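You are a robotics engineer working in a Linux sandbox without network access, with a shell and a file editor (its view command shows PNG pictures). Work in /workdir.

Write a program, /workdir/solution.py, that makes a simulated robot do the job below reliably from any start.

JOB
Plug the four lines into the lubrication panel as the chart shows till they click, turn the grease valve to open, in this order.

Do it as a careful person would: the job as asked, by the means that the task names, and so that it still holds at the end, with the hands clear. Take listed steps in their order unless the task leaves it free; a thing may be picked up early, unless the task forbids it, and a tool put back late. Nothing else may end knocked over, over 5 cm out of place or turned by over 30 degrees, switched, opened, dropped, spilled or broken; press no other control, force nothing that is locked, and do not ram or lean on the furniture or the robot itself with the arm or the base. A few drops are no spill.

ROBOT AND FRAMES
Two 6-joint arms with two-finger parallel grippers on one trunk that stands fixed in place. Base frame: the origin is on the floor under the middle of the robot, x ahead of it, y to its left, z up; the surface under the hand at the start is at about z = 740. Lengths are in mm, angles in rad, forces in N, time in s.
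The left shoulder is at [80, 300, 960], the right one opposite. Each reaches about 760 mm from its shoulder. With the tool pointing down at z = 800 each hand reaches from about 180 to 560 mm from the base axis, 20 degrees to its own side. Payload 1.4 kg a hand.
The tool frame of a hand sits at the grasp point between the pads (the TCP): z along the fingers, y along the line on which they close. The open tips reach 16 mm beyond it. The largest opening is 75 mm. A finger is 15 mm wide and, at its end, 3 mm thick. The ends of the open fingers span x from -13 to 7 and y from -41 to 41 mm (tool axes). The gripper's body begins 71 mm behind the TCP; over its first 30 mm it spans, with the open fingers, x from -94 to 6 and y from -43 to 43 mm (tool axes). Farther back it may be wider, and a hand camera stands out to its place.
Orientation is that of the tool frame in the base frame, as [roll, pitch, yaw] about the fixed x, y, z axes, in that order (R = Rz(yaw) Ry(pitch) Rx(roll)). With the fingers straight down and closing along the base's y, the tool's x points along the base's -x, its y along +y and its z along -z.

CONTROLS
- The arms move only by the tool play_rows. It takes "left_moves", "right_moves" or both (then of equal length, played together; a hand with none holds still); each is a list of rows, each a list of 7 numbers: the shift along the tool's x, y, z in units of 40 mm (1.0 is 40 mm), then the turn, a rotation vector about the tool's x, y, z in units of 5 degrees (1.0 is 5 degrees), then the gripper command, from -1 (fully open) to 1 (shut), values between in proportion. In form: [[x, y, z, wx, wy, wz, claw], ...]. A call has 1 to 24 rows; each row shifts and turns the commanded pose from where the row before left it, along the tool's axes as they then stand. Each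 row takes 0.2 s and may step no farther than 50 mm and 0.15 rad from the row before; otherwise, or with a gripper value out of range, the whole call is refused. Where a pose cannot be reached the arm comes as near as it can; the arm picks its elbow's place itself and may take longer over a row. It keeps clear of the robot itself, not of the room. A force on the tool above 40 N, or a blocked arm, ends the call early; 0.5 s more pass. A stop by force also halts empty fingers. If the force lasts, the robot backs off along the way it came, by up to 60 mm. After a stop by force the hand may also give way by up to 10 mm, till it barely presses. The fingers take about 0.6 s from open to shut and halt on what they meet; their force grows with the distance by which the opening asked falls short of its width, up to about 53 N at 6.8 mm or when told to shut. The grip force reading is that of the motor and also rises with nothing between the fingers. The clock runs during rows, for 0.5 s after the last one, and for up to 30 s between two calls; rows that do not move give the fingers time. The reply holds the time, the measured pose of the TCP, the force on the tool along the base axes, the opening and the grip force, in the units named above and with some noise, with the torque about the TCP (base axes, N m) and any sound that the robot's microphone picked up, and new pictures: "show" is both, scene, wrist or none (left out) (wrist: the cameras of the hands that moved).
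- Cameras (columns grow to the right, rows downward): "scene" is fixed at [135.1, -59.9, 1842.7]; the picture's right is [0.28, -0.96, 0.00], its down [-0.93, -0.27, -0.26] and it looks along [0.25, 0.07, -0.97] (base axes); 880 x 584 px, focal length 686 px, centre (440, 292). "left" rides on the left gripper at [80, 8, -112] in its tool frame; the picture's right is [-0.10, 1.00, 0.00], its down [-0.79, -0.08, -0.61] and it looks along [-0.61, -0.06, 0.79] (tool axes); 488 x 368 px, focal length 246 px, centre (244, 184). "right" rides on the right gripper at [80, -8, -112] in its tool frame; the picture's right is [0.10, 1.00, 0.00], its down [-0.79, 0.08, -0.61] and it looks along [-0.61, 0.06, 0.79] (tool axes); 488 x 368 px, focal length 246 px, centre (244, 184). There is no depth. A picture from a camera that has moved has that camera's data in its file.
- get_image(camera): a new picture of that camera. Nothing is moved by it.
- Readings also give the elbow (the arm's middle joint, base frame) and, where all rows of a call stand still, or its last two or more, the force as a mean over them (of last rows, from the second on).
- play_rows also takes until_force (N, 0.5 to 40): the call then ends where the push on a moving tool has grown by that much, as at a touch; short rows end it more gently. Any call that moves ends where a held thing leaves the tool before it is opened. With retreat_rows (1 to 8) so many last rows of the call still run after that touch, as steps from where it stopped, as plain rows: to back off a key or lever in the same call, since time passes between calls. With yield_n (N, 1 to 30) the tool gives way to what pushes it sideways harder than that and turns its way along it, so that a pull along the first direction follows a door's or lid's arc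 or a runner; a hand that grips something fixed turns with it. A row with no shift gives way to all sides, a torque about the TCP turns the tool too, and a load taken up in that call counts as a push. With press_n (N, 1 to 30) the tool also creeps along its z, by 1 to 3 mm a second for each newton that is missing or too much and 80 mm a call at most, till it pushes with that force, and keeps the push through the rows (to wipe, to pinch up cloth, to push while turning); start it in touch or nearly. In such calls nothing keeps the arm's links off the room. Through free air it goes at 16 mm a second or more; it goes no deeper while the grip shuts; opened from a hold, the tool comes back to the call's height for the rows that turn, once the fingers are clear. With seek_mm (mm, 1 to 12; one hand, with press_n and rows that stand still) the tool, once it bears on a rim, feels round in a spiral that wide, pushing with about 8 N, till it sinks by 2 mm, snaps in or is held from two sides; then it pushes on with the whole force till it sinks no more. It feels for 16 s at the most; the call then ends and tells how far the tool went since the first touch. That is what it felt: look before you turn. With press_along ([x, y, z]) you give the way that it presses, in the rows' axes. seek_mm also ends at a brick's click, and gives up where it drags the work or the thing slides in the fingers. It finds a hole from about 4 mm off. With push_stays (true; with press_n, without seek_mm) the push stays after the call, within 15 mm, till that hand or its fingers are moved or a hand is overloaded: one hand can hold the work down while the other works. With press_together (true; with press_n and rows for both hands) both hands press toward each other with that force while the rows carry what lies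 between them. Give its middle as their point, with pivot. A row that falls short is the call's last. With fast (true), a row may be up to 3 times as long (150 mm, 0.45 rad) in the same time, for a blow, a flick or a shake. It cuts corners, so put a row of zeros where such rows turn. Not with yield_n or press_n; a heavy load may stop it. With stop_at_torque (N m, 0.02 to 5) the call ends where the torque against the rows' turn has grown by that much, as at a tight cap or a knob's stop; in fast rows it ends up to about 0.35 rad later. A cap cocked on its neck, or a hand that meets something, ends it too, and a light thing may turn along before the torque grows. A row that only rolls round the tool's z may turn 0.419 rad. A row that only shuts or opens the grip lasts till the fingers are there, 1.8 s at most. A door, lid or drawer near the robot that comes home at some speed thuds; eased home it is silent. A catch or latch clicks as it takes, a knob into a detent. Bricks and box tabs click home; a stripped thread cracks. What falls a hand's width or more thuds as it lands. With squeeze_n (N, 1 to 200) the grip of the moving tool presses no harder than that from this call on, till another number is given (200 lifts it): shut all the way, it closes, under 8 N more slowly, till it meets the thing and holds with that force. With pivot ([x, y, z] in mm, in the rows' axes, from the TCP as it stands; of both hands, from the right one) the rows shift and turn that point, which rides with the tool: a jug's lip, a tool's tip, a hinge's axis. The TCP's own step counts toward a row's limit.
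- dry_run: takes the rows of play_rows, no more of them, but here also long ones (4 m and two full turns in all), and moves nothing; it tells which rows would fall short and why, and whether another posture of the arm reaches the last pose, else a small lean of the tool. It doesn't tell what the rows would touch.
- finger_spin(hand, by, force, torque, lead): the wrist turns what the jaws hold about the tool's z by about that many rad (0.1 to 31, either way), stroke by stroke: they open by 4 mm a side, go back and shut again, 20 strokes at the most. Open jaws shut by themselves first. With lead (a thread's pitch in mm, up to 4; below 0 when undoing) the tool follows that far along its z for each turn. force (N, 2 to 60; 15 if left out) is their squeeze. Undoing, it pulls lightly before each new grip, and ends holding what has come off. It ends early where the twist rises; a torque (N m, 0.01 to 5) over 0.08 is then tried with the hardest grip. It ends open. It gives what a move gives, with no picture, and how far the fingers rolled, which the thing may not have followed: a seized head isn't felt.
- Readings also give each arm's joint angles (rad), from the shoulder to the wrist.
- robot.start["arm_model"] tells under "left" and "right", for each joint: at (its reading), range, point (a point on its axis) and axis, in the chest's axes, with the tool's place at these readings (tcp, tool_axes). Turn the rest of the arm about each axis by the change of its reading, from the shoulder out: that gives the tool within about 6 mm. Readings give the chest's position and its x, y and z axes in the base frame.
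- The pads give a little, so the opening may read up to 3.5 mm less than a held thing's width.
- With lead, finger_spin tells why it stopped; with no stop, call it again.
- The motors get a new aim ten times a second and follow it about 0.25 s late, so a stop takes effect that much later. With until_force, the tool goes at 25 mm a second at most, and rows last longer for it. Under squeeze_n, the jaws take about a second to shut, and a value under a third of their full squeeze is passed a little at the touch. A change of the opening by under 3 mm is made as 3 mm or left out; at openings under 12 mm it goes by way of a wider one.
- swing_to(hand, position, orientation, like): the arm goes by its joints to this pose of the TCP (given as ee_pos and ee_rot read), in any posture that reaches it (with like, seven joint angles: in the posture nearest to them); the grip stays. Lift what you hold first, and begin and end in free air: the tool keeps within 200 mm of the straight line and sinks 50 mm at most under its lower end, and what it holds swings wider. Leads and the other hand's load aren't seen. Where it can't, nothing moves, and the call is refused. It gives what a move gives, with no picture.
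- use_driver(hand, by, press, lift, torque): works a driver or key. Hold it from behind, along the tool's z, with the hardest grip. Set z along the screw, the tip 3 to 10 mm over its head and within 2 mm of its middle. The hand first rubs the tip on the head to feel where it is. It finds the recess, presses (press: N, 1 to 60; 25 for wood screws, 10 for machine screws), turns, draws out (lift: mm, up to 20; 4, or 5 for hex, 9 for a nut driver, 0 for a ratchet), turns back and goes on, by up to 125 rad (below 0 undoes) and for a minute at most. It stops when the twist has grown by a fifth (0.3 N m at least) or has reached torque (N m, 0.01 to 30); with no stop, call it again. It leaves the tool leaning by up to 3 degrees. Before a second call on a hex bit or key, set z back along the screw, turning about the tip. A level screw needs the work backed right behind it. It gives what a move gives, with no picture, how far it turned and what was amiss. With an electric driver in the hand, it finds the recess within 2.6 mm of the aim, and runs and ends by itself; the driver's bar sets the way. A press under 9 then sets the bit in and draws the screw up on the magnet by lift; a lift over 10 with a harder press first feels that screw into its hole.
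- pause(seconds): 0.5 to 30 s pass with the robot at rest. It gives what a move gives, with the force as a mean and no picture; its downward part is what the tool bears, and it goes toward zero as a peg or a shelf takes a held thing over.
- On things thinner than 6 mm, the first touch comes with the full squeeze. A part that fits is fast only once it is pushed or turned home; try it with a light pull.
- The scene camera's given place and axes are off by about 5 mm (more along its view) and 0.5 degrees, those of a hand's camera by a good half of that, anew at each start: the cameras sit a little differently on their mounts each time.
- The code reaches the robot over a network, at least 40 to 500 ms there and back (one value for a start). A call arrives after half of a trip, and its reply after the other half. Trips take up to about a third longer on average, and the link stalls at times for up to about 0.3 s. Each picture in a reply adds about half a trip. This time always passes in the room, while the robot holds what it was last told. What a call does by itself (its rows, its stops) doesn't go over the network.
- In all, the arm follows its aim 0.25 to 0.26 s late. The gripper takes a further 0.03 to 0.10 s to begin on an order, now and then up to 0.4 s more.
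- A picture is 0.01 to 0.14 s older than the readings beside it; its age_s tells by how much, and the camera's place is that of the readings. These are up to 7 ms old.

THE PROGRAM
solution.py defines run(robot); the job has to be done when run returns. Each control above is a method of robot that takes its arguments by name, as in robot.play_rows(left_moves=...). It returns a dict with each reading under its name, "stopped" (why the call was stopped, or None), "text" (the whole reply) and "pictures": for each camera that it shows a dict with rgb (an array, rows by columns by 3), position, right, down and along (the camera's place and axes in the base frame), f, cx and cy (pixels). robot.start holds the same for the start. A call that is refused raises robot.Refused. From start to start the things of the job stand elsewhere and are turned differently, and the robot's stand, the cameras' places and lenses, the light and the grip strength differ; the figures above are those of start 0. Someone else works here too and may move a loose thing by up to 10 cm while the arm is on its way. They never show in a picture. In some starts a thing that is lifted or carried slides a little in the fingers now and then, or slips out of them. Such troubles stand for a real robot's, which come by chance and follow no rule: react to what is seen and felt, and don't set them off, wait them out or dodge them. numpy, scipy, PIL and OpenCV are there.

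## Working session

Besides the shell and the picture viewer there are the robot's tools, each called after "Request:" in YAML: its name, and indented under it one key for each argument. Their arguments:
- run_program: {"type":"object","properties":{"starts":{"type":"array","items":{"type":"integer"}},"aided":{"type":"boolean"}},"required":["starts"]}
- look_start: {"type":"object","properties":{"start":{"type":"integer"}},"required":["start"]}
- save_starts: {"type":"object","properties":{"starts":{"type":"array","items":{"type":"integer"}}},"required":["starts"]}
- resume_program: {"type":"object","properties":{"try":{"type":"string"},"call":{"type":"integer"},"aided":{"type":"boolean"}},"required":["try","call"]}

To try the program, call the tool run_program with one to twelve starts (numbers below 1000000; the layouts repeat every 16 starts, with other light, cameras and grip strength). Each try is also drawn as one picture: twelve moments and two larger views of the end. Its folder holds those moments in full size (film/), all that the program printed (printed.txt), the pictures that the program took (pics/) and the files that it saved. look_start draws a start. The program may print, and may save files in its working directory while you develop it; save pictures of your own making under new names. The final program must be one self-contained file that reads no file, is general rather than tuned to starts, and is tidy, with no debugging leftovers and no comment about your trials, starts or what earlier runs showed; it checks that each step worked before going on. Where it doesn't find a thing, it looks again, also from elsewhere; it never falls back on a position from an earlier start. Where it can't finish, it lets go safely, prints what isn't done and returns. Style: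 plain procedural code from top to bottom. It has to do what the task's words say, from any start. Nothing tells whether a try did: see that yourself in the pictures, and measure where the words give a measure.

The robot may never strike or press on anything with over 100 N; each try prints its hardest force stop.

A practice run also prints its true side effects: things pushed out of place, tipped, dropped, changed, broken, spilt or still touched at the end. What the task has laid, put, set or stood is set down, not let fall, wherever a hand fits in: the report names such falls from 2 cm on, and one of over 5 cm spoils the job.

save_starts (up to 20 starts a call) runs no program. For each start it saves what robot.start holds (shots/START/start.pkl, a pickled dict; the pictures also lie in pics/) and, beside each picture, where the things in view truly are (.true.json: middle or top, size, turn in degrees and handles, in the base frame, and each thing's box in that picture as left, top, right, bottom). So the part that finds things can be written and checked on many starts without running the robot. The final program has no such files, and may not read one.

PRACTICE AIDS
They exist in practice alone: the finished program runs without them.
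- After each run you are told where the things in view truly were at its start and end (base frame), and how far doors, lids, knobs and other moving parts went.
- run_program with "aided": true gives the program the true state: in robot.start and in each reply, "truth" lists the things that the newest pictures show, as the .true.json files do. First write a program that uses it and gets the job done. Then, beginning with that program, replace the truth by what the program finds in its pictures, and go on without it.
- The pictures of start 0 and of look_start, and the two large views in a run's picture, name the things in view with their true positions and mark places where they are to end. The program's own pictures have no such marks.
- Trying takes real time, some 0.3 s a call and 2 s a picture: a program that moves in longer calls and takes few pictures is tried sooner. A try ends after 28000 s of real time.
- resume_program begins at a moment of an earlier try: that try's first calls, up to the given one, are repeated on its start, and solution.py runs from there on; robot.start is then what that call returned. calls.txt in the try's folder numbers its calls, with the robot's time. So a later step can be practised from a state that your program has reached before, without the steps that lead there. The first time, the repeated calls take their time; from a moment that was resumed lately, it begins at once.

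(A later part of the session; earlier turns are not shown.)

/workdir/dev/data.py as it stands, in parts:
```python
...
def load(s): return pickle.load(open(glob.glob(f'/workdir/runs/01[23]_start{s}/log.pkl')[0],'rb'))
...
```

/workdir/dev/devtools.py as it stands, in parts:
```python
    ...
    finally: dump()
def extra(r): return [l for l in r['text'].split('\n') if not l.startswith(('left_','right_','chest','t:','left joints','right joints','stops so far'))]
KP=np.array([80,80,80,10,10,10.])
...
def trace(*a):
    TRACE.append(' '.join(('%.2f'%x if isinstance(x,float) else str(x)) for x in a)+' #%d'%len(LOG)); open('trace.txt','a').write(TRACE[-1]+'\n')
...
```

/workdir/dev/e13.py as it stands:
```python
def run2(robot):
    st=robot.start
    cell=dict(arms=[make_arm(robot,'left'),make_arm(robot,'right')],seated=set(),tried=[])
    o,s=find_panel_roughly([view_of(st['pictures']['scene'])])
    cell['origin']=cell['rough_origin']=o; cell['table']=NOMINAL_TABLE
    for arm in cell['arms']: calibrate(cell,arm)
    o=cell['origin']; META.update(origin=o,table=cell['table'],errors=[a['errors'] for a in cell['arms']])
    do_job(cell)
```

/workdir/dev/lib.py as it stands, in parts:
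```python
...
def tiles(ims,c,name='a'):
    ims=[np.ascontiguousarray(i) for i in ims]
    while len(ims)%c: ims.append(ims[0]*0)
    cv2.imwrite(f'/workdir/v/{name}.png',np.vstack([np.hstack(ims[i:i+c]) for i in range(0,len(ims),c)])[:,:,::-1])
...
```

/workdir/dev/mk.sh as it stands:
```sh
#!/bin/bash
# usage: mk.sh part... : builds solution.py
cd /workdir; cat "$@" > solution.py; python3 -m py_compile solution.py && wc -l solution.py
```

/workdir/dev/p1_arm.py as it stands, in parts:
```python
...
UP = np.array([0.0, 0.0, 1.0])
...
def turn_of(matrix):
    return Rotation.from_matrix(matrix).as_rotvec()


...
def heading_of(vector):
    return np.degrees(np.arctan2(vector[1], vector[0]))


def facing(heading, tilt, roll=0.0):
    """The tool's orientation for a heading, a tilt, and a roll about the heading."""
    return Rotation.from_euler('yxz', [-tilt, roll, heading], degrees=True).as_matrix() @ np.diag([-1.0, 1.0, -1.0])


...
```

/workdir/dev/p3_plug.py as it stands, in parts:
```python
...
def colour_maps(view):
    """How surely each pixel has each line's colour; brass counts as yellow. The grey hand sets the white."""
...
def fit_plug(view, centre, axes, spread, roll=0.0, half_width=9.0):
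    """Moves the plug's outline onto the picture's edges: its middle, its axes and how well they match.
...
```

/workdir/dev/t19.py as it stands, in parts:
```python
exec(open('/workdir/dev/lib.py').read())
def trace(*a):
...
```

Request:
run_program:
  starts: [0,1,2,4,6,9]
  aided: true

```text
start 0: the program ran to its end; ended at 596 s after 446 calls; force stops 0; side effects: none; picture: runs/017_start0/film.png
truly, at the start (base frame, mm): red grease line middle [407.0, -75.0, 744.0]; red line plug middle [404.0, 179.0, 747.0], turned 92.0 degrees; red line plug middle [408.0, -329.0, 747.0], turned 82.0 degrees; yellow grease line middle [328.0, 182.0, 744.0]; yellow line plug middle [329.0, 436.0, 747.0], turned 96.0 degrees; yellow line plug middle [328.0, -72.0, 747.0], turned 88.0 degrees; blue grease line middle [437.0, 150.0, 744.0]; blue line plug middle [424.0, 404.0, 747.0], turned 92.0 degrees; blue line plug middle [449.0, -104.0, 747.0], turned 92.0 degrees; green grease line middle [283.0, -65.0, 744.0]; green line plug middle [286.0, 189.0, 747.0], turned 91.0 degrees; green line plug middle [282.0, -319.0, 747.0], turned 90.0 degrees; grease valve middle [540.0, 17.0, 826.0], turned to 0.0 degrees (shut 0.0, open 90.0); safety goggles middle [500.0, -630.0, 672.0], turned -60.0 degrees; grease line chart middle [785.0, -117.0, 873.0], turned -99.0 degrees
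truly, at the end (base frame, mm): red grease line middle [328.0, 168.0, 766.0]; red line plug middle [457.0, 127.0, 790.0], turned 67.0 degrees; red line plug middle [459.0, 210.0, 790.0], turned 101.0 degrees; yellow grease line middle [337.0, 162.0, 772.0]; yellow line plug middle [458.0, 37.0, 790.0], turned -20.0 degrees; yellow line plug middle [459.0, 285.0, 790.0], turned 72.0 degrees; blue grease line middle [338.0, -41.0, 771.0]; blue line plug middle [460.0, -165.0, 790.0], turned -51.0 degrees; blue line plug middle [460.0, 83.0, 790.0], turned -94.0 degrees; green grease line middle [327.0, -42.0, 765.0]; green line plug middle [457.0, -90.0, 790.0], turned 60.0 degrees; green line plug middle [458.0, -7.0, 790.0], turned -180.0 degrees; grease valve middle [583.0, 60.0, 826.0], turned to 90.0 degrees (shut 0.0, open 90.0); safety goggles middle [500.0, -630.0, 672.0], turned -60.0 degrees
truly, parts that move: grease valve turns from 0 (shut) to 90 (open) degrees: 0 at the start, 0 to 90 on the way, 90 at the end
valve True
[0, 1, 2, 3, 4, 5, 6, 7]

start 1: the program crashed; ended at 523 s after 359 calls; force stops 0; side effects: blue line b is still touched; picture: runs/017_start1/film.png
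truly, at the start (base frame, mm): red grease line middle [495.0, 10.0, 744.0]; red line plug middle [501.0, 263.0, 747.0], turned 176.0 degrees; red line plug middle [540.0, -237.0, 747.0], turned 17.0 degrees; yellow grease line middle [467.0, 149.0, 744.0]; yellow line plug middle [455.0, 403.0, 747.0], turned 94.0 degrees; yellow line plug middle [481.0, -105.0, 747.0], turned 94.0 degrees; blue grease line middle [398.0, 180.0, 744.0]; blue line plug middle [392.0, 433.0, 747.0], turned 90.0 degrees; blue line plug middle [404.0, -74.0, 747.0], turned 90.0 degrees; green grease line middle [315.0, 180.0, 744.0]; green line plug middle [316.0, -74.0, 747.0], turned 91.0 degrees; grease valve middle [590.0, 67.0, 826.0], turned to 0.0 degrees (shut 0.0, open 90.0); safety goggles middle [550.0, -580.0, 672.0], turned -60.0 degrees
truly, at the end (base frame, mm): red grease line middle [375.0, 219.0, 766.0]; red line plug middle [510.0, 177.0, 790.0], turned 90.0 degrees; red line plug middle [501.0, 261.0, 789.0], turned 88.0 degrees; yellow grease line middle [465.0, 152.0, 744.0]; yellow line plug middle [448.0, 405.0, 747.0], turned 92.0 degrees; yellow line plug middle [481.0, -102.0, 747.0], turned 90.0 degrees; blue grease line middle [310.0, -44.0, 842.0]; blue line plug middle [363.0, -175.0, 748.0], turned 54.0 degrees; blue line plug middle [448.0, 42.0, 982.0], turned -148.0 degrees; green grease line middle [377.0, 3.0, 767.0]; green line plug middle [508.0, -40.0, 790.0], turned -51.0 degrees; green line plug middle [508.0, 43.0, 790.0], turned -94.0 degrees; grease valve middle [590.0, 67.0, 826.0], turned to 0.0 degrees (shut 0.0, open 90.0); grease line chart middle [805.0, -36.0, 873.0], turned -73.0 degrees
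truly, parts that move: grease valve turns from 0 (shut) to 90 (open) degrees: 0 at the start, 0 to 0 on the way, 0 at the end
AttributeError: 'NoneType' object has no attribute 'radians'

The above exception was the direct cause of the following exception:

Traceback (most recent call last):
  File "solution.py", line 1195, in run
    try: run2(robot)
         ~~~~^^^^^^^
  File "solution.py", line 1218, in run2
    do_job(cell)
    ~~~~~~^^^^^^
  File "solution.py", line 1164, in do_job
    if not plug_in(cell, colour, socket):
           ~~~~~~~^^^^^^^^^^^^^^^^^^^^^^
  File "solution.py", line 1143, in plug_in
    elif ((seated_ends(cell, colour) or hoist(cell, arm, socket)) and carry(cell, arm, socket)
                                                                      ~~~~~^^^^^^^^^^^^^^^^^^^
  File "solution.py", line 876, in carry
    goal, goal_rot = plugging_pose(arm, cell['origin'] + [-40, SOCKET_Y[socket], 45], plugging_roll(cell, arm, socket),
                     ~~~~~~~~~~~~~^^^^^^^^^^^^^^^^^^^^^^^^^^^^^^^^^^^^^^^^^^^^^^^^^^^^^^^^^^^^^^^^^^^^^^^^^^^^^^^^^^^^^
  File "solution.py", line 762, in plugging_pose
    rot = turn(np.radians(roll) * AHEAD) @ facing(0, GRIP_TILT)
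               ~~~~~~~~~~^^^^^^
TypeError: loop of ufunc does not support argument 0 of type NoneType which has no callable radians method

start 2: the program ran to its end; ended at 992 s after 749 calls; force stops 0; side effects: none; picture: runs/017_start2/film.png
truly, at the start (base frame, mm): red grease line middle [406.0, -74.0, 744.0]; red line plug middle [406.0, 180.0, 747.0], turned 91.0 degrees; red line plug middle [404.0, -328.0, 747.0], turned 81.0 degrees; yellow grease line middle [394.0, 42.0, 744.0]; yellow line plug middle [402.0, 296.0, 747.0], turned 95.0 degrees; yellow line plug middle [386.0, -212.0, 747.0], turned 87.0 degrees; blue grease line middle [331.0, 26.0, 744.0]; blue line plug middle [345.0, 280.0, 747.0], turned 86.0 degrees; blue line plug middle [317.0, -227.0, 747.0], turned 86.0 degrees; green grease line middle [227.0, -15.0, 744.0]; green line plug middle [239.0, 238.0, 747.0], turned 89.0 degrees; green line plug middle [216.0, -269.0, 747.0], turned 88.0 degrees; grease valve middle [490.0, 17.0, 826.0], turned to 0.0 degrees (shut 0.0, open 90.0); safety goggles middle [450.0, -630.0, 672.0], turned -60.0 degrees; grease line chart middle [750.0, 94.0, 873.0], turned -82.0 degrees
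truly, at the end (base frame, mm): red grease line middle [318.0, 220.0, 744.0]; red line plug middle [306.0, 473.0, 747.0], turned 87.0 degrees; red line plug middle [357.0, -31.0, 747.0], turned 95.0 degrees; yellow grease line middle [256.0, 151.0, 758.0]; yellow line plug middle [410.0, 37.0, 790.0], turned 101.0 degrees; yellow line plug middle [336.0, 312.0, 747.0], turned 84.0 degrees; blue grease line middle [288.0, -42.0, 772.0]; blue line plug middle [410.0, -165.0, 790.0], turned 104.0 degrees; blue line plug middle [409.0, 83.0, 790.0], turned 90.0 degrees; green grease line middle [234.0, -87.0, 755.0]; green line plug middle [286.0, -241.0, 747.0], turned 71.0 degrees; green line plug middle [409.0, -7.0, 790.0], turned 92.0 degrees; grease valve middle [490.0, 17.0, 826.0], turned to 0.0 degrees (shut 0.0, open 90.0); safety goggles middle [450.0, -630.0, 672.0], turned -60.0 degrees
truly, parts that move: grease valve turns from 0 (shut) to 90 (open) degrees: 0 at the start, 0 to 0 on the way, 0 at the end
[3, 4, 5, 7]

start 4: the program ran to its end; ended at 1148 s after 670 calls; force stops 0; side effects: none; picture: runs/017_start4/film.png
truly, at the start (base frame, mm): red grease line middle [451.0, -10.0, 744.0]; red line plug middle [443.0, 243.0, 747.0], turned 94.0 degrees; red line plug middle [460.0, -264.0, 747.0], turned 11.0 degrees; yellow grease line middle [335.0, -94.0, 744.0]; yellow line plug middle [319.0, 160.0, 747.0], turned 100.0 degrees; yellow line plug middle [351.0, -347.0, 747.0], turned 92.0 degrees; blue grease line middle [422.0, -91.0, 744.0]; blue line plug middle [379.0, 160.0, 747.0], turned 100.0 degrees; blue line plug middle [465.0, -341.0, 747.0], turned 109.0 degrees; green grease line middle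 [288.0, 51.0, 744.0]; green line plug middle [309.0, 304.0, 747.0], turned 87.0 degrees; green line plug middle [269.0, -202.0, 747.0], turned 86.0 degrees; grease valve middle [540.0, -83.0, 826.0], turned to 0.0 degrees (shut 0.0, open 90.0)
truly, at the end (base frame, mm): red grease line middle [268.0, 124.0, 752.0]; red line plug middle [458.0, 27.0, 790.0], turned -49.0 degrees; red line plug middle [270.0, 278.0, 747.0], turned 85.0 degrees; yellow grease line middle [337.0, 61.0, 773.0]; yellow line plug middle [458.0, -63.0, 790.0], turned 13.0 degrees; yellow line plug middle [460.0, 185.0, 790.0], turned 85.0 degrees; blue grease line middle [337.0, -142.0, 770.0]; blue line plug middle [457.0, -265.0, 790.0], turned -57.0 degrees; blue line plug middle [458.0, -17.0, 790.0], turned -135.0 degrees; green grease line middle [329.0, -142.0, 765.0]; green line plug middle [460.0, -190.0, 790.0], turned 64.0 degrees; green line plug middle [459.0, -107.0, 790.0], turned 99.0 degrees; grease valve middle [540.0, -83.0, 826.0], turned to 0.0 degrees (shut 0.0, open 90.0); safety goggles middle [500.0, -730.0, 672.0], turned -60.0 degrees
truly, parts that move: grease valve turns from 0 (shut) to 90 (open) degrees: 0 at the start, 0 to 0 on the way, 0 at the end
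[0, 2, 3, 4, 5, 6, 7]

start 6: the program ran to its end; ended at 739 s after 481 calls; force stops 0; side effects: none; picture: runs/017_start6/film.png
truly, at the start (base frame, mm): red grease line middle [440.0, 32.0, 744.0]; red line plug middle [434.0, 286.0, 747.0], turned 95.0 degrees; red line plug middle [442.0, -222.0, 747.0], turned 83.0 degrees; yellow grease line middle [412.0, -113.0, 770.0]; yellow line plug middle [540.0, 51.0, 808.0], turned 106.0 degrees; yellow line plug middle [425.0, -349.0, 747.0], turned 12.0 degrees; blue grease line middle [360.0, -40.0, 744.0]; blue line plug middle [348.0, 213.0, 747.0], turned 91.0 degrees; blue line plug middle [372.0, -294.0, 747.0], turned 92.0 degrees; green grease line middle [288.0, -14.0, 744.0]; green line plug middle [287.0, 240.0, 747.0], turned 92.0 degrees; green line plug middle [290.0, -268.0, 747.0], turned 91.0 degrees; grease valve middle [540.0, -83.0, 826.0], turned to 0.0 degrees (shut 0.0, open 90.0); grease line chart middle [718.0, -62.0, 873.0], turned -89.0 degrees
truly, at the end (base frame, mm): red grease line middle [326.0, 62.0, 764.0]; red line plug middle [459.0, 27.0, 790.0], turned 68.0 degrees; red line plug middle [453.0, 111.0, 789.0], turned -129.0 degrees; yellow grease line middle [342.0, 50.0, 778.0]; yellow line plug middle [460.0, 185.0, 790.0], turned 90.0 degrees; yellow line plug middle [459.0, -62.0, 790.0], turned -90.0 degrees; blue grease line middle [337.0, -142.0, 772.0]; blue line plug middle [458.0, -265.0, 790.0], turned 94.0 degrees; blue line plug middle [459.0, -17.0, 790.0], turned -112.0 degrees; green grease line middle [329.0, -145.0, 766.0]; green line plug middle [459.0, -190.0, 790.0], turned 3.0 degrees; green line plug middle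 [459.0, -107.0, 790.0], turned -101.0 degrees; grease valve middle [583.0, -40.0, 826.0], turned to 90.0 degrees (shut 0.0, open 90.0); safety goggles middle [500.0, -730.0, 672.0], turned -60.0 degrees
truly, parts that move: grease valve turns from 0 (shut) to 90 (open) degrees: 0 at the start, 0 to 90 on the way, 90 at the end
valve True
[0, 1, 2, 3, 4, 5, 6, 7]

start 9: the program ran to its end; ended at 677 s after 504 calls; force stops 1, the hardest at 40 N; side effects: none; picture: runs/017_start9/film.png
truly, at the start (base frame, mm): red grease line middle [461.0, -28.0, 745.0]; red line plug middle [511.0, 220.0, 747.0], turned 99.0 degrees; red line plug middle [426.0, -278.0, 747.0], turned 127.0 degrees; yellow grease line middle [378.0, 248.0, 748.0]; yellow line plug middle [472.0, 282.0, 747.0], turned -12.0 degrees; yellow line plug middle [426.0, 420.0, 747.0], turned -39.0 degrees; blue grease line middle [471.0, -11.0, 744.0]; blue line plug middle [443.0, 241.0, 747.0], turned 76.0 degrees; blue line plug middle [515.0, -260.0, 747.0], turned 74.0 degrees; green grease line middle [343.0, -42.0, 744.0]; green line plug middle [342.0, 212.0, 747.0], turned 81.0 degrees; green line plug middle [346.0, -296.0, 747.0], turned 90.0 degrees; grease valve middle [590.0, 17.0, 826.0], turned to 0.0 degrees (shut 0.0, open 90.0); safety goggles middle [550.0, -630.0, 672.0], turned -60.0 degrees
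truly, at the end (base frame, mm): red grease line middle [375.0, 274.0, 755.0]; red line plug middle [507.0, 128.0, 790.0], turned 68.0 degrees; red line plug middle [419.0, 498.0, 747.0], turned 157.0 degrees; yellow grease line middle [389.0, 161.0, 771.0]; yellow line plug middle [509.0, 37.0, 790.0], turned -90.0 degrees; yellow line plug middle [510.0, 285.0, 790.0], turned -90.0 degrees; blue grease line middle [388.0, -42.0, 771.0]; blue line plug middle [510.0, -165.0, 790.0], turned 81.0 degrees; blue line plug middle [510.0, 83.0, 790.0], turned -99.0 degrees; green grease line middle [379.0, -42.0, 765.0]; green line plug middle [509.0, -90.0, 790.0], turned 82.0 degrees; green line plug middle [508.0, -7.0, 790.0], turned -142.0 degrees; grease valve middle [590.0, 17.0, 826.0], turned to 0.0 degrees (shut 0.0, open 90.0); safety goggles middle [550.0, -630.0, 672.0], turned -60.0 degrees
truly, parts that move: grease valve turns from 0 (shut) to 90 (open) degrees: 0 at the start, 0 to 0 on the way, 0 at the end
[0, 2, 3, 4, 5, 6, 7]
```

```bash
cd /workdir
cat > dev/tr.sh <<'E'
#!/bin/bash
# tr.sh RUN START [from-pattern] : compact trace
sed -E 's/np\.float(32|64)//g; s/array//g; s/ +/ /g; s/\[ /[/g; s/ \]/]/g; s/stopped in row [0-9]+ \((left|right) hand\): the arm was blocked; the commanded pose is now the measured one/BLK/; s/([0-9]\.[0-9]{2})[0-9]+/\1/g; s/heard: //' /workdir/runs/$1_start$2/trace.txt | grep -v '^lever' | awk '{ if ($1=="=="||$1=="seen"||$1=="line") printf "\n"; printf "%s; ", $0 }' | sed -E 's/ #[0-9]+; ([a-z])/; \1/g'; echo
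E
chmod +x dev/tr.sh; dev/tr.sh 017 1; dev/tr.sh 017 6 | grep -A8 'plug red 1'
```

```text
== clear yellow #14; 
seen yellow 2.06 [-67.14 293.15] 92.27 #16; 
== plug red 2 57.30 #16; 
seen red 1.87 [-22.83 155.02] 85.28; rest [-55. 360. 85.] 27.27; shift red [-25. 110.] 84.00 0 (25, 0) 45.17; runs [] #19; 
seen red 2.15 [-21.4 151.51] 85.57; rest [-55. 360. 85.] 26.91; shift red [-27.5 82.5] 84.00 0 (15, 0) 69.35; runs [(0.96, ([0.5, -5.1, 0.]), (0.0)), (0.83, ([2. , 4.8, 0.]), (0.0))]; hose (15, 0) 3.35 5.00 #23; 
seen red 2.02 [-31.85 -138.97] -87.08 #26; 
seen red 1.62 [-55.17 364.31] 92.62 #26; 
seen red 2.00 [-31.69 -139.33] -87.46 #30; 
seen red 1.62 [-55.46 364.75] 93.02; rest [-55. 360. 85.] 5.29; shift red [-52.5 317.5] 90.00 0 (5, 0) 47.44; runs [(0.79, ([-4., 0., 0.]), (-6.0))]; hose (5, 0) 6.42 0.00 #31; 
seen red 2.07 [-58.57 367.6] 101.38 #34; 
seen red 1.94 [-33.02 -139.95] -87.16; close 1.61 [2.55 0.04] 0.01 -12 crowd 0.00; touch 0.27; width 14.60; held [15.15 -0.17 -10.56] 0.28 #36; 
line [14.99 -0.1 -10.71] 0.34 1 14.60; hole [0. 0.35 -0.17]; mouth [-0.99 0.85 0.62]; entry [7.69 -2.01 -0.4]; push 22 [13.71 -2.17 0.38] ['snap']; pull -0.07 #38; 
== plug red 1 206.40 #38; 
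seen red 1.47 [-48.07 236.27] -11.82; close 1.50 [4.14 -2.41] 3.32 0 crowd 0.10; touch 0.28; width 14.10; held [14.77 -0.91 -10.42] 0.32 #42; 
line [14.39 -0.46 -10.46] 0.28 1 13.90; hole [0. -0.22 -0.16]; mouth [-2.58 0.44 0.39]; entry [6.77 -1.14 1.33]; push 22 [12.27 -1.72 0.6] []; push 26 [12.61 0.27 0.87] ['BLK']; push 29 [12.9 -0.23 1.31] ['BLK']; pull -0.01 #44; 
== clear blue #44; 
seen blue 2.12 [-117.37 -185.14] -88.91; rest [-115. 330. 85.] 18.13; shift blue [-117.5 -142.5] 276.00 180 (5, 0) 42.74; runs [(0.98, ([-1.5, -0.2, 0.]), (-6.0))]; hose (5, 0) 4.33 5.00 #47; 
seen blue 1.88 [-116.23 -332.46] -86.22 #50; 
== plug green 5 298.80 #50; 
seen green 2.21 [-205.39 -185.32] -89.58; rest [-175. 330. 85.] 18.46; shift green [-205. -142.5] 270.00 180 (5, 0) 42.93; runs [(0.79, ([-1., 0., 0.]), (0.0))]; hose (5, 0) 6.75 4.80 #53; 
seen green 1.81 [-174.29 -331.33] -84.97; close 2.00 [2.01 -4.72] -0.33 0 crowd 0.00; touch 6.30; width 14.60; held [8.42 0.85 -12.61] 0.54 #57; 
line [9.89 0.64 -12.7] 0.32 1 14.60; hole [0. -0.07 -0.74]; mouth [-2.17 -0.98 0.59]; entry [7.41 2.13 -0.66]; push 22 [13.14 2.15 -0.27] ['snap']; pull -1.47 #59; 
== plug green 6 390.00 #59; 
seen green 1.49 [-203.16 -303.69] -39.38; close 1.97 [7.03 -4.2] -0.61 0 crowd 0.00; touch 7.30; close 2.02 [6.6 -3.81] -0.78 0 crowd 0.00; touch 7.55 #63; 
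seen green 1.50 [-203.28 -303.77] -39.45; rest [-160. 290. 45.] 6.32; shift green [-232.5 -280.] 312.00 0 (5, 0) 37.78; runs [(1.0, ([-2.2, 4.7, 0.]), (6.0)), (1.0, ([4.5, -2.7, 0.]), (6.0))]; hose (5, 0) 7.62 4.80 #66; 
seen green 1.93 [-156.06 -294.02] -41.88; close 1.83 [5.39 -3.76] 0.06 0 crowd 0.00; touch 6.46; width 14.60; held [8.85 1.02 -13.18] 0.52 #70; 
line [9.66 0.77 -13.45] 0.42 1 14.60; hole [0. -0.54 -0.64]; mouth [-3.31 -0.39 0.1]; entry [9.3 2.89 -0.58]; push 22 [14.57 2.39 -0.31] ['snap']; pull -0.37 #72; 
== plug blue 3 489.30 #72; 
seen blue 1.98 [-116. -333.05] -85.66; close 2.09 [1.35 -1.56] -1.24 0 crowd 0.00; touch 4.59; width 14.60; held [10.67 0.71 -12.1] 0.50 #76; 
== plug red 1 194.80 #32; 
seen red 1.95 [-104.95 274.02] -45.51; close 1.92 [2.92 -2.19] 1.86 0 crowd 0.23 #35; 
seen red 1.96 [-105.37 273.81] -45.53; rest [-85. 320. 20.] 23.34; shift red [-177.5 310.] 6.00 0 (5, 0) 80.76; runs [(0.88, ([4.9, 1.5, 0.]), (0.0)), (0.84, ([-5., -0., 0.]), (12.0))]; hose (5, 0) 0.70 4.80 #38; 
seen red 2.00 [-84.88 322.14] 10.33; close 1.84 [3.48 -0.45] 5.33 0 crowd 0.00; touch 0.05; width 14.50; held [14.18 0.36 -10.18] 0.37 #42; 
line [14.45 0.58 -10.16] 0.39 1 14.50; hole [0. 0.5 -0.17]; mouth [-2.25 -0.36 -0.16]; entry [8.82 -1.02 0.72]; push 22 [12.93 -0.39 1.18] []; push 26 [13.83 0.45 0.98] ['BLK']; push 29 [14.29 0.57 1.25] ['BLK']; pull 0.35 #44; 
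== clear blue #44; 
seen blue 2.16 [-99.45 -255.35] -86.27 #46; 
== plug green 5 297.50 #46; 
seen green 2.07 [-181.03 -229.43] -89.06; close 2.10 [1.15 -0.88] -0.28 0 crowd 0.00; touch 1.62; width 14.50; held [12.31 -1.49 -11.59] 0.45 #50; 
```

```bash
cd /workdir; dev/tr.sh 017 2 | grep -v '^line' | cut -c1-330 | awk '/== plug red/,/== clear blue/' | head -24;  dev/tr.sh 017 2 | grep -v '^line' | cut -c1-330 | awk '/== plug green 6/,/== plug blue 3/' | head -8; dev/tr.sh 017 2 | grep -v '^line' | cut -c1-330 | awk '/== plug yellow 0/,/xx/' | head -6; for s in 4 9; do echo; dev/tr.sh 017 $s | cut -c1-330 | awk '/== plug red 1/,/== clear blue/' | head -9; done
```

```text
== plug red 2 88.60 #20; 
seen red 2.06 [-17.39 122.9] 89.58; rest [-100. 330. 85.] 28.11; shift red [-17.5 77.5] 84.00 0 (15, -12) 45.50; runs [(1.0, ([3.5, -5.4, 0.]), (6.0)), (0.98, ([4. , 4.6, 0.]), (6.0))]; hose (5, -12) 0.19 4.60 #23; 
seen red 1.92 [-35.67 -166.23] -79.59 #25; 
seen red 1.75 [-100.72 335.86] 86.58; close 1.51 [1.66 0.75] 0.74 0 crowd 0.00; touch 0.32; width 14.30; held [14.05 -0.48 -11.3] 0.23; close 1.55 [2.3 0.75] 0.93 0 crowd 0.00; touch 0.01; width 14.30; held [13.77 -0.77 -11.44] 0.24 #29; 
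seen red 1.81 [-35.47 -165.92] -78.87 #31; 
seen red 1.76 [-99.87 335.06] 86.73; rest [-130. 360. 85.] 5.35; shift red [-100. 290.] 84.00 0 (5, 0) 45.16; runs [(1.0, ([0.5, -5.1, 0.]), (6.0)), (0.95, ([1. , 4.9, 0.]), (0.0))]; hose (5, 0) 0.25 4.90 #32; 
seen red 1.88 [-129.45 365.49] 83.81 #34; 
seen red 1.73 [-46.67 -131.83] -74.33; close 1.49 [2.18 0.37] 0.64 0 crowd 0.00; touch 0.31; width 14.30; held [15.42 -0.44 -10.96] 0.23; close 1.50 [3.38 1.94] 2.18 0 crowd 0.00; touch 0.32; width 14.30; held [13.1 -0.64 -11.41] 0.23 #38; 
seen red 1.95 [-126.26 365.05] 85.49 #40; 
seen red 1.75 [-46.17 -132.89] -75.76; rest [-160. 390. 85.] 5.50; shift red [-127.5 330.] 84.00 0 (5, 0) 35.20; runs [(1.0, ([1. , 4.9, 0.]), (0.0)), (0.98, ([0.5, -5.1, 0.]), (0.0))]; hose (5, 0) -0.08 10.30 #41; 
seen red 1.97 [-124.96 366.34] 88.66 #44; 
seen red 1.89 [-45.75 -133.85] -76.24; close 1.55 [1.48 0.52] 0.64 0 crowd 0.00; touch 0.43; width 14.30; held [14.15 -0.65 -11.26] 0.23; close 1.52 [2.67 0.86] 0.79 0 crowd 0.00; touch 0.22; width 14.30; held [14.85 -0.26 -11.26] 0.21 #48; 
seen red 1.98 [-122.51 366.93] 88.92 #51; 
seen red 1.90 [-45.36 -134.23] -75.88; rest [-160. 390. 85.] 5.50; shift red [-122.5 310.] 90.00 0 (5, 0) 57.01; runs [(1.0, ([2., -5., 0.]), (0.0)), (1.0, ([2., 5., 0.]), (0.0))]; hose (5, 0) 0.11 4.60 #52; 
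seen red 1.94 [-64.13 -99.85] -77.39 #55; 
seen red 1.74 [-159.23 394.91] 84.49; close 1.48 [1.71 1.15] 0.48 0 crowd 0.00; touch 0.58; width 14.60; held [14.21 -0.52 -11.4] 0.22; close 1.47 [3.24 2.82] 1.05 0 crowd 0.00; touch 0.77; width 14.60; held [12.84 -0.86 -11.6] 0.21 #59; 
seen red 1.95 [-156.26 394.97] 85.99 #62; 
seen red 1.88 [-62.39 -101.31] -76.12; rest [-115. 420. 85.] 5.78; shift red [-157.5 360.] 84.00 0 (5, 0) 35.12; runs [(0.98, ([1. , -5.1, 0.]), (0.0)), (0.94, ([2. , 4.8, 0.]), (0.0))]; hose (5, 0) 0.18 4.60 #63; 
== clear blue #63; 
== plug green 6 488.30 #71; 
seen green 1.75 [-132.08 -296.08] -13.19; close 1.92 [1.9 1.69] 0.61 0 crowd 0.01; touch 50.23 #74; 
seen green 1.54 [-132.47 -296.01] -12.36; rest [-145. 230. 45.] 11.03; shift green [-217.5 -265.] 324.00 0 (5, 0) 90.56; runs [] #78; 
seen green 1.50 [-132.05 -295.21] -12.14 #81; 
seen green 1.37 [-132.35 -295.15] -12.17; rest [-160. 320. 45.] 5.18; shift green [-180. -282.5] 342.00 0 (5, 0) 49.39; runs [(0.82, ([5.1, -0.6, 0.]), (0.0)), (0.65, ([-4.4, 2.5, 0.]), (0.0))]; hose (5, 0) 11.90 0.00 #86; 
seen green 1.67 [-132.84 -298.39] -14.31 #89; 
seen green 1.74 [-132.53 -298.05] -14.89; rest [-160. 320. 45.] 4.66; shift green [-200. -275.] 330.00 0 (5, 0) 71.36; runs [] #94; 
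seen green 1.79 [-132.77 -297.7] -15.19; close 1.91 [1.82 1.5] 0.40 0 crowd 0.00; touch 50.03 #97; 
== plug yellow 0 847.00 #132; 
seen yellow 1.73 [-85.18 253.24] 18.86; close 1.32 [21.49 6.49] 4.52 0 crowd 0.00; close 1.63 [-18.57 -5.54] -4.17 0 crowd 0.00; close 1.33 [18.44 4.59] 2.82 0 crowd 0.00; close 1.37 [-9.41 -2.55] -11.13 0 crowd 0.00 #138; 
seen yellow 1.72 [-85.15 253.31] 19.15; rest [-70. 260. 45.] 10.46; shift yellow [-167.5 215.] 30.00 0 (5, 0) 90.88; runs [] #141; 
seen yellow 1.49 [-84.74 254.3] 20.35 #144; 
seen yellow 1.48 [-84.33 254.31] 20.18; rest [-70. 260. 45.] 11.80; shift yellow [-187.5 202.5] 36.00 0 (5, 0) 115.49; runs [(0.66, ([0.6, -0.8, 0.]), (0.0))]; hose (5, 0) 6.41 0.00 #149; 
seen yellow 1.77 [-85.23 253.7] 20.31 #152; 

== plug red 1 253.90 #36; 
seen red 1.53 [-107.26 288.73] 3.83 #38; 
seen red 1.67 [-107.52 289.34] 8.62; rest [-85. 260. 45.] 16.95; shift red [-235. 225.] 54.00 0 (5, 0) 142.83; runs [(0.79, ([-0.5, -5.8, 0.]), (6.0)), (0.7, ([5.4, 2.3, 0.]), (0.0))]; hose (5, 0) 6.77 5.00 #42; 
seen red 1.31 [-79.02 256.28] 16.23 #44; 
seen red 1.44 [-78.35 260.32] 16.21; rest [-85. 320. 45.] 5.89; shift red [-225. 180.] 54.00 0 (5, 0) 160; runs [(0.86, ([-0.9, -5.5, 0.]), (6.0)), (0.81, ([4.2, 3.2, 0.]), (0.0))]; hose (5, 0) 3.77 4.80; rest [-70. 320. 45.] 12.36; shift red [-210. 260.] 60.00 0 (5, 0) 160; runs [(0.88, ([0.1, -5.8, 0.]), (6.0)), (0.76, ([5.1, 
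seen red 1.34 [-109.07 319.27] 22.67; rest [-85. 290. 45.] 15.04; shift red [-237.5 200.] 72.00 0 (5, 0) 160; runs [(0.98, ([3.8, -1.2, 0.]), (6.0))]; hose (5, 0) 3.52 5.00 #65; 
== clear blue #65; 

== plug red 1 194.20 #31; 
seen red 1.46 [-77.01 242.31] -11.80 #36; 
seen red 1.51 [-77.71 241.92] -12.13; rest [-100. 290. 45.] 13.92; shift red [-245. 195.] 72.00 0 (5, 0) 160; runs [] #41; 
seen red 1.39 [-77.92 239.61] -12.30; rest [-100. 290. 45.] 19.43; shift red [-252.5 160.] 90.00 0 (5, 0) 160; runs []; rest [-100. 290. 45.] 22.91; shift red [-250. 135.] 102.00 0 (5, 28) 160; runs [] #52; 
seen red 1.41 [-77.38 241.31] -11.68; rest [-100. 290. 45.] 13.92; shift red [-245. 195.] 72.00 0 (5, 0) 160; runs [] #56; 
seen red 1.36 [-77.48 239.43] -12.38; rest [-100. 290. 45.] 17.66; shift red [-252.5 170.] 84.00 0 (5, 0) 160; runs [] #64; 
== clear blue #64; 
```

```bash
cd /workdir; cat > dev/sh2.py <<'E'
# sh2.py RUN colour S:i,i,i S:i ... : pictures with one colour map beneath
exec(open('/workdir/dev/lib.py').read())
run,col=sys.argv[1:3]; a=[];b=[]
for spec in sys.argv[3:]:
    s,ii=spec.split(':'); L,M=pickle.load(open(f'/workdir/runs/{run}_start{s}/log.pkl','rb'))
    for i in map(int,ii.split(',')):
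        v=L[i]; im=v['rgb'][:300,44:444].copy(); cv2.putText(im,f"{s}:{i} {v['tag']}",(3,14),0,.5,(255,255,255),1); a.append(im)
        if col!='-': b.append(np.dstack([(colour_maps(v)[col]*255).astype(np.uint8)]*3)[:300,44:444])
if col=='-': tiles(a,3)
else: tiles([x for k in range(0,len(a),3) for x in (a[k:k+3]+[a[0]*0]*3)[:3]+(b[k:k+3]+[a[0]*0]*3)[:3]],3)
E
python3 dev/sh2.py 017 red 4:37,38,41 9:32,35,36
```

```text
(no output)
```

View /workdir/v/a.png

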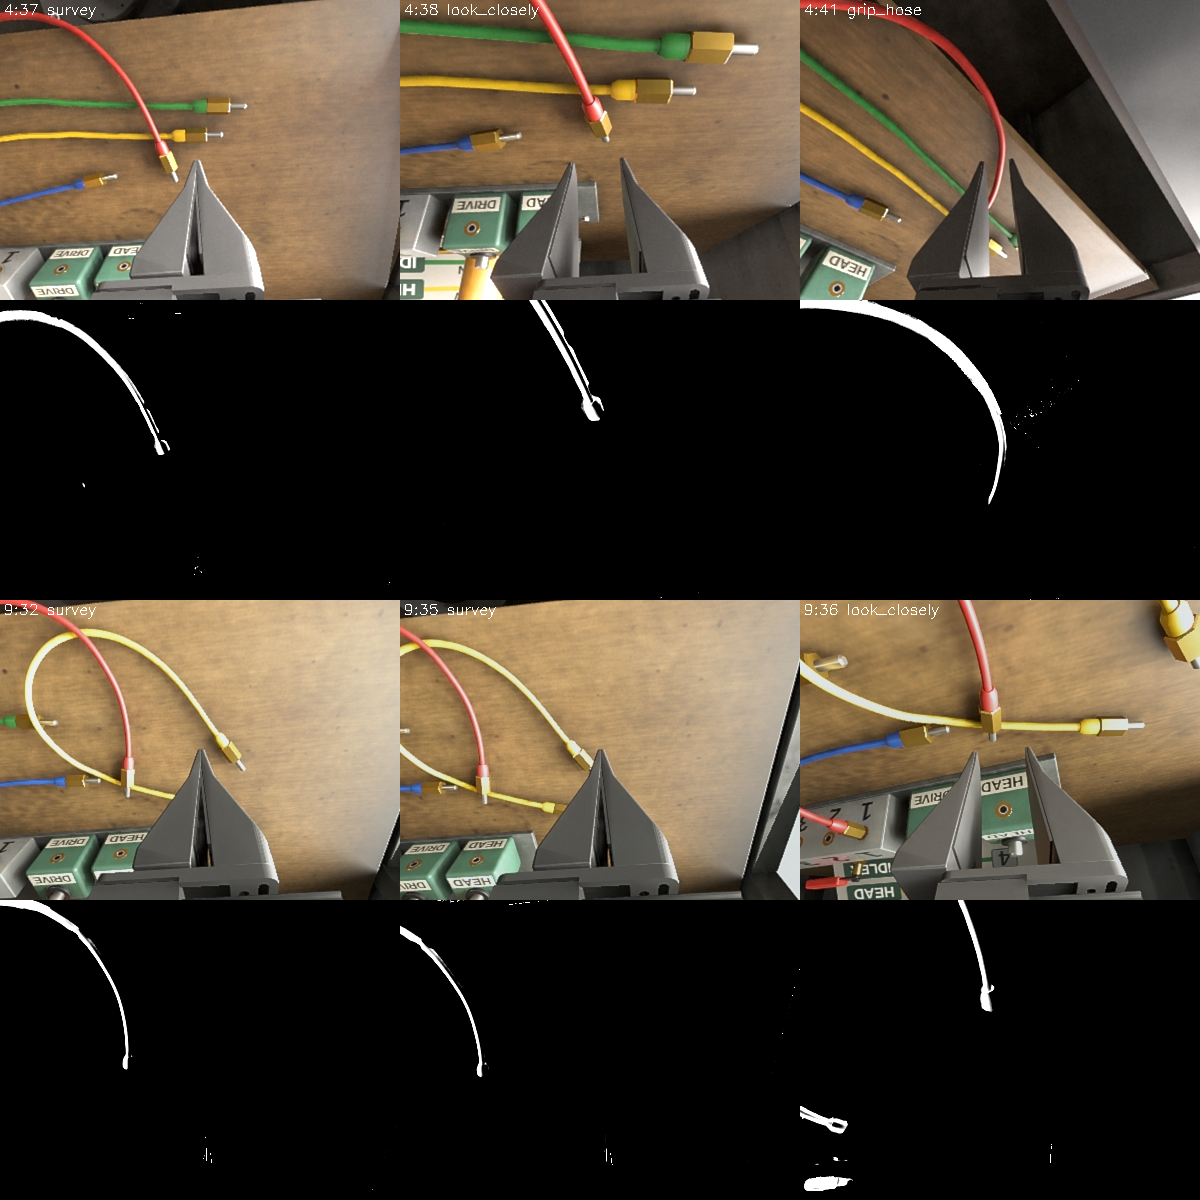

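```bash
cd /workdir; cat dev/t11.py; cat > dev/t20.py <<'E'
exec(open('/workdir/dev/lib.py').read())
ims=[]
for s,ii in ((1,(35,36,37,41,42,43)),(6,(35,40,41,42,43,29))):
    L,M=pickle.load(open(f'/workdir/runs/017_start{s}/log.pkl','rb'))
    for i in ii:
        v=L[i]; im=cv2.resize(v['rgb'][70:250,194:294],None,fx=2,fy=2,interpolation=cv2.INTER_CUBIC); cv2.putText(im,f"{s}:{i} {v['tag']}",(3,14),0,.5,(255,255,255),1); ims.append(im)
tiles(ims,6)
E
python3 dev/t20.py
```

```text
exec(open('/workdir/dev/lib.py').read())
L,M=pickle.load(open(sys.argv[1]+'/log.pkl','rb'))
A0=facing(0,25).T
for i,v in enumerate(L):
    if v['tag'] not in('pick','line_up','mouth'): continue
    p,Q=v['tool']; c=p+Q@A0@[13,0,-11.5]
    T=[t for t in v['truth'] or [] if 'plug' in t['name']]
    if not T: print(i,'none'); continue
    t=min(T,key=lambda t:np.linalg.norm(t['centre']-c))
    print(i,v['tag'],t['name'][:3],np.array(t['centre']),'tilt',t['tilt'],'yaw',t['yaw'],t['foot_top_z'],'hand tilt %.1f'%np.degrees(np.arccos(-Q[2,2])),'inhand',A0.T@Q.T@(t['centre']-p))
```

View /workdir/v/a.png

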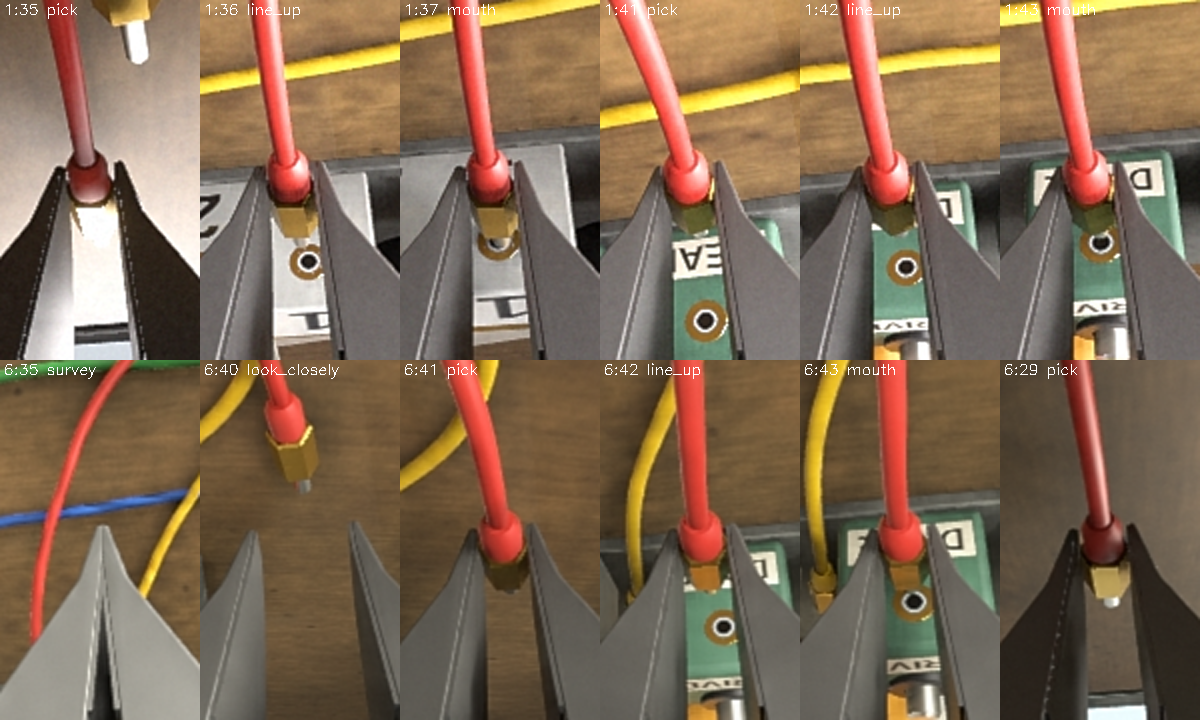

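```bash
cd /workdir; cat > dev/t21.py <<'E'
# in-hand pitch: truth vs fit, for all pick views
exec(open('/workdir/dev/lib.py').read())
A0=facing(0,25).T
for d in sorted(glob.glob('/workdir/runs/%s_start*'%sys.argv[1])):
    L,M=pickle.load(open(d+'/log.pkl','rb')); out=[]
    for i,v in enumerate(L):
        if v['tag']!='pick': continue
        p,Q=v['tool']; c=p+Q@A0@[13,0,-11.5]
        T=[t for t in v['truth'] or [] if 'plug' in t['name']]
        if not T: continue
        t=min(T,key=lambda t:np.linalg.norm(t['centre']-c))
        if np.linalg.norm(t['centre']-c)>15: continue
        if not out and d.endswith('0'): print(t)
        c2,A,m=fit_plug(v,c,Q@A0,(3,1.5,1.2,8,.01),30 if v['width']<13.4 else 0,half_width=6.5)
        out.append('%d%s t%.0f h%.0f f%.0f'%(i,t['name'][0],t['tilt'],t['foot_top_z'][1]-t['foot_top_z'][0],np.degrees(turn_of(A0.T@Q.T@A))[1]))
    print(d[-2:],' | '.join(out))
E
python3 dev/t21.py 017
```

```text
{'name': 'red line plug', 'centre': [403.0, 179.0, 768.0], 'size': [14.0, 16.0, 52.0], 'yaw': 149.0, 'tilt': 91, 'foot_top_z': [760.0, 775.0]}
t0 19r t91 h15 f-1 | 25r t88 h16 f6 | 37g t90 h14 f-1 | 49g t89 h15 f0 | 57b t90 h14 f-1 | 63b t90 h14 f-1 | 69y t90 h14 f-0 | 77y t90 h14 f-0
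t1 35r t90 h21 f-1 | 41r t83 h25 f8 | 56g t90 h15 f-2 | 69g t90 h14 f-0 | 75b t90 h14 f-2
t2 26r t90 h15 f-1 | 28r t90 h14 f-2 | 35r t90 h14 f0 | 37r t90 h14 f-2 | 45r t90 h14 f0 | 47r t90 h14 f0 | 56r t90 h14 f-1 | 58r t90 h15 f-4 | 68g t90 h14 f-2 | 108b t90 h15 f-2 | 114b t90 h14 f-0 | 120y t90 h15 f-2 | 122y t90 h15 f-2 | 129y t90 h14 f-2
t4 33r t90 h15 f1 | 74g t91 h16 f-3 | 87g t90 h14 f-2 | 93b t90 h14 f-2 | 99b t90 h14 f-1 | 113y t90 h15 f-0 | 127y t90 h15 f6
t6 29r t90 h15 f-1 | 41r t83 h21 f8 | 49g t90 h15 f-0 | 62g t90 h15 f-2 | 68b t90 h15 f-1 | 74b t89 h15 f-2 | 82y t89 h22 f5 | 88y t90 h21 f5
t9 26r t90 h15 f8 | 28r t90 h14 f2 | 69g t90 h14 f-2 | 77g t90 h14 f-1 | 83b t91 h16 f4 | 89b t90 h14 f-1 | 98y t90 h20 f5 | 110y t90 h21 f2
```

```bash
cd /workdir; cat > dev/t22.py <<'E'
# odd replies
exec(open('/workdir/dev/lib.py').read())
import re
for d in sorted(glob.glob('/workdir/runs/%s_start*'%sys.argv[1])):
    L,M=pickle.load(open(d+'/log.pkl','rb')); last=None; n=0
    for c in M['calls']:
        ex=[l for l in c['text'].split('\n') if not l.startswith(('left_','right_','chest','t:','left joints','right joints','stops so far','heard: snap','picture','left picture','right picture')) and l.strip() and 'pics/' not in l]
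        if ex and 'was blocked' not in ' '.join(ex):
            key=(c['n'],re.sub(r'[\d.]+','',ex[0])[:30])
            if key!=last and n<int(sys.argv[2]): n+=1; print(d.split('_start')[1],'#%d'%c['n'],L[min(c['n'],len(L)-1)-1]['tag'],c['h'][0],c['read'][0].round(),'h%.0f t%.0f'%(heading_of(np.cross(c['read'][1][:,1],UP)),np.degrees(np.arccos(-c['read'][1][2,2]))),c['q'].round(2),' '.join(ex)[:170])
            last=key
E
python3 dev/t22.py 017 6
```

```text
2 #73 survey r [ 280. -231.  808.] h-16 t27 [ 0.38 -0.1   2.69  0.16  1.83  0.62] right hand out of reach, approached as far as the arm can: row 9 (row 9: the arm would meet the robot's body; short by 5.0 mm and 0.0 rad)
2 #74 look_closely r [ 280. -231.  808.] h-16 t27 [ 0.38 -0.1   2.69  0.16  1.83  0.62] right hand out of reach, approached as far as the arm can: row 1 (row 1: the arm would meet the robot's body; short by 33.0 mm and 0.017 rad)
2 #81 survey r [ 277. -232.  805.] h-15 t26 [ 0.39 -0.09  2.7   0.16  1.84  0.61] right hand out of reach, approached as far as the arm can: row 9 (row 9: the arm would meet the robot's body; short by 5.0 mm and 0.0 rad)
2 #86 grip_hose r [ 243. -223.  765.] h-21 t6 [0.32 0.21 2.58 0.28 1.65 0.69] right hand out of reach, approached as far as the arm can: row 1 (row 1: the arm would meet the robot's body; short by 7.0 mm and 0.0 rad)
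2 #89 survey r [ 274. -235.  807.] h-17 t26 [ 0.39 -0.12  2.71  0.18  1.85  0.64] right hand out of reach, approached as far as the arm can: row 9 (row 9: the arm would meet the robot's body; short by 4.0 mm and 0.0 rad)
2 #97 look_closely r [ 280. -236.  806.] h-18 t26 [ 0.37 -0.09  2.7   0.17  1.84  0.63] right hand out of reach, approached as far as the arm can: row 1 (row 1: the arm would meet the robot's body; short by 30.0 mm and 0.0 rad)
4 #42 grip_hose l [233. 176. 759.] h59 t5 [0.49 0.23 2.61 0.3  1.66 1.52] left hand out of reach, approached as far as the arm can: row 1 (row 1: the arm would meet the robot's body; short by 3.0 mm and 0.0 rad)
4 #59 grip_hose l [238. 196. 760.] h53 t6 [0.4  0.22 2.61 0.29 1.66 1.32] left hand out of reach, approached as far as the arm can: row 1 (row 1: the arm would meet the robot's body; short by 6.0 mm and 0.0 rad)
4 #80 look_closely r [ 308. -287.  794.] h-15 t27 [0.08 0.   2.69 0.   1.7  0.32] right hand out of reach, approached as far as the arm can: row 1 (row 1: the arm would meet the robot's body; short by 18.0 mm and 0.0 rad)
4 #81 look_closely r [ 308. -287.  796.] h-15 t27 [ 0.09 -0.    2.69 -0.    1.71  0.33] right hand out of reach, approached as far as the arm can: row 1 (row 1: the arm would meet the robot's body; short by 20.0 mm and 0.0 rad)
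4 #84 grip_hose r [ 264. -270.  762.] h-25 t7 [0.07 0.22 2.58 0.22 1.6  0.5 ] right hand out of reach, approached as far as the arm can: row 1 (row 1: the arm would meet the robot's body; short by 5.0 mm and 0.0 rad)
6 #55 look_closely r [ 306. -294.  794.] h-7 t26 [0.08 0.01 2.68 0.02 1.69 0.17] right hand out of reach, approached as far as the arm can: row 1 (row 1: the arm would meet the robot's body; short by 20.0 mm and 0.017 rad)
6 #56 look_closely r [ 304. -293.  794.] h-7 t25 [0.08 0.01 2.67 0.04 1.69 0.17] right hand out of reach, approached as far as the arm can: row 1 (row 1: the arm would meet the robot's body; short by 20.0 mm and 0.0 rad)
9 #94 mouth r [ 500. -162.  803.] h-4 t28 [0.33 0.64 1.74 0.3  1.74 0.36] stopped in row 8 (right hand): the force on the tool passed its limit at 40 N (the readings are from after the stop); the commanded pose is now the measured one
```

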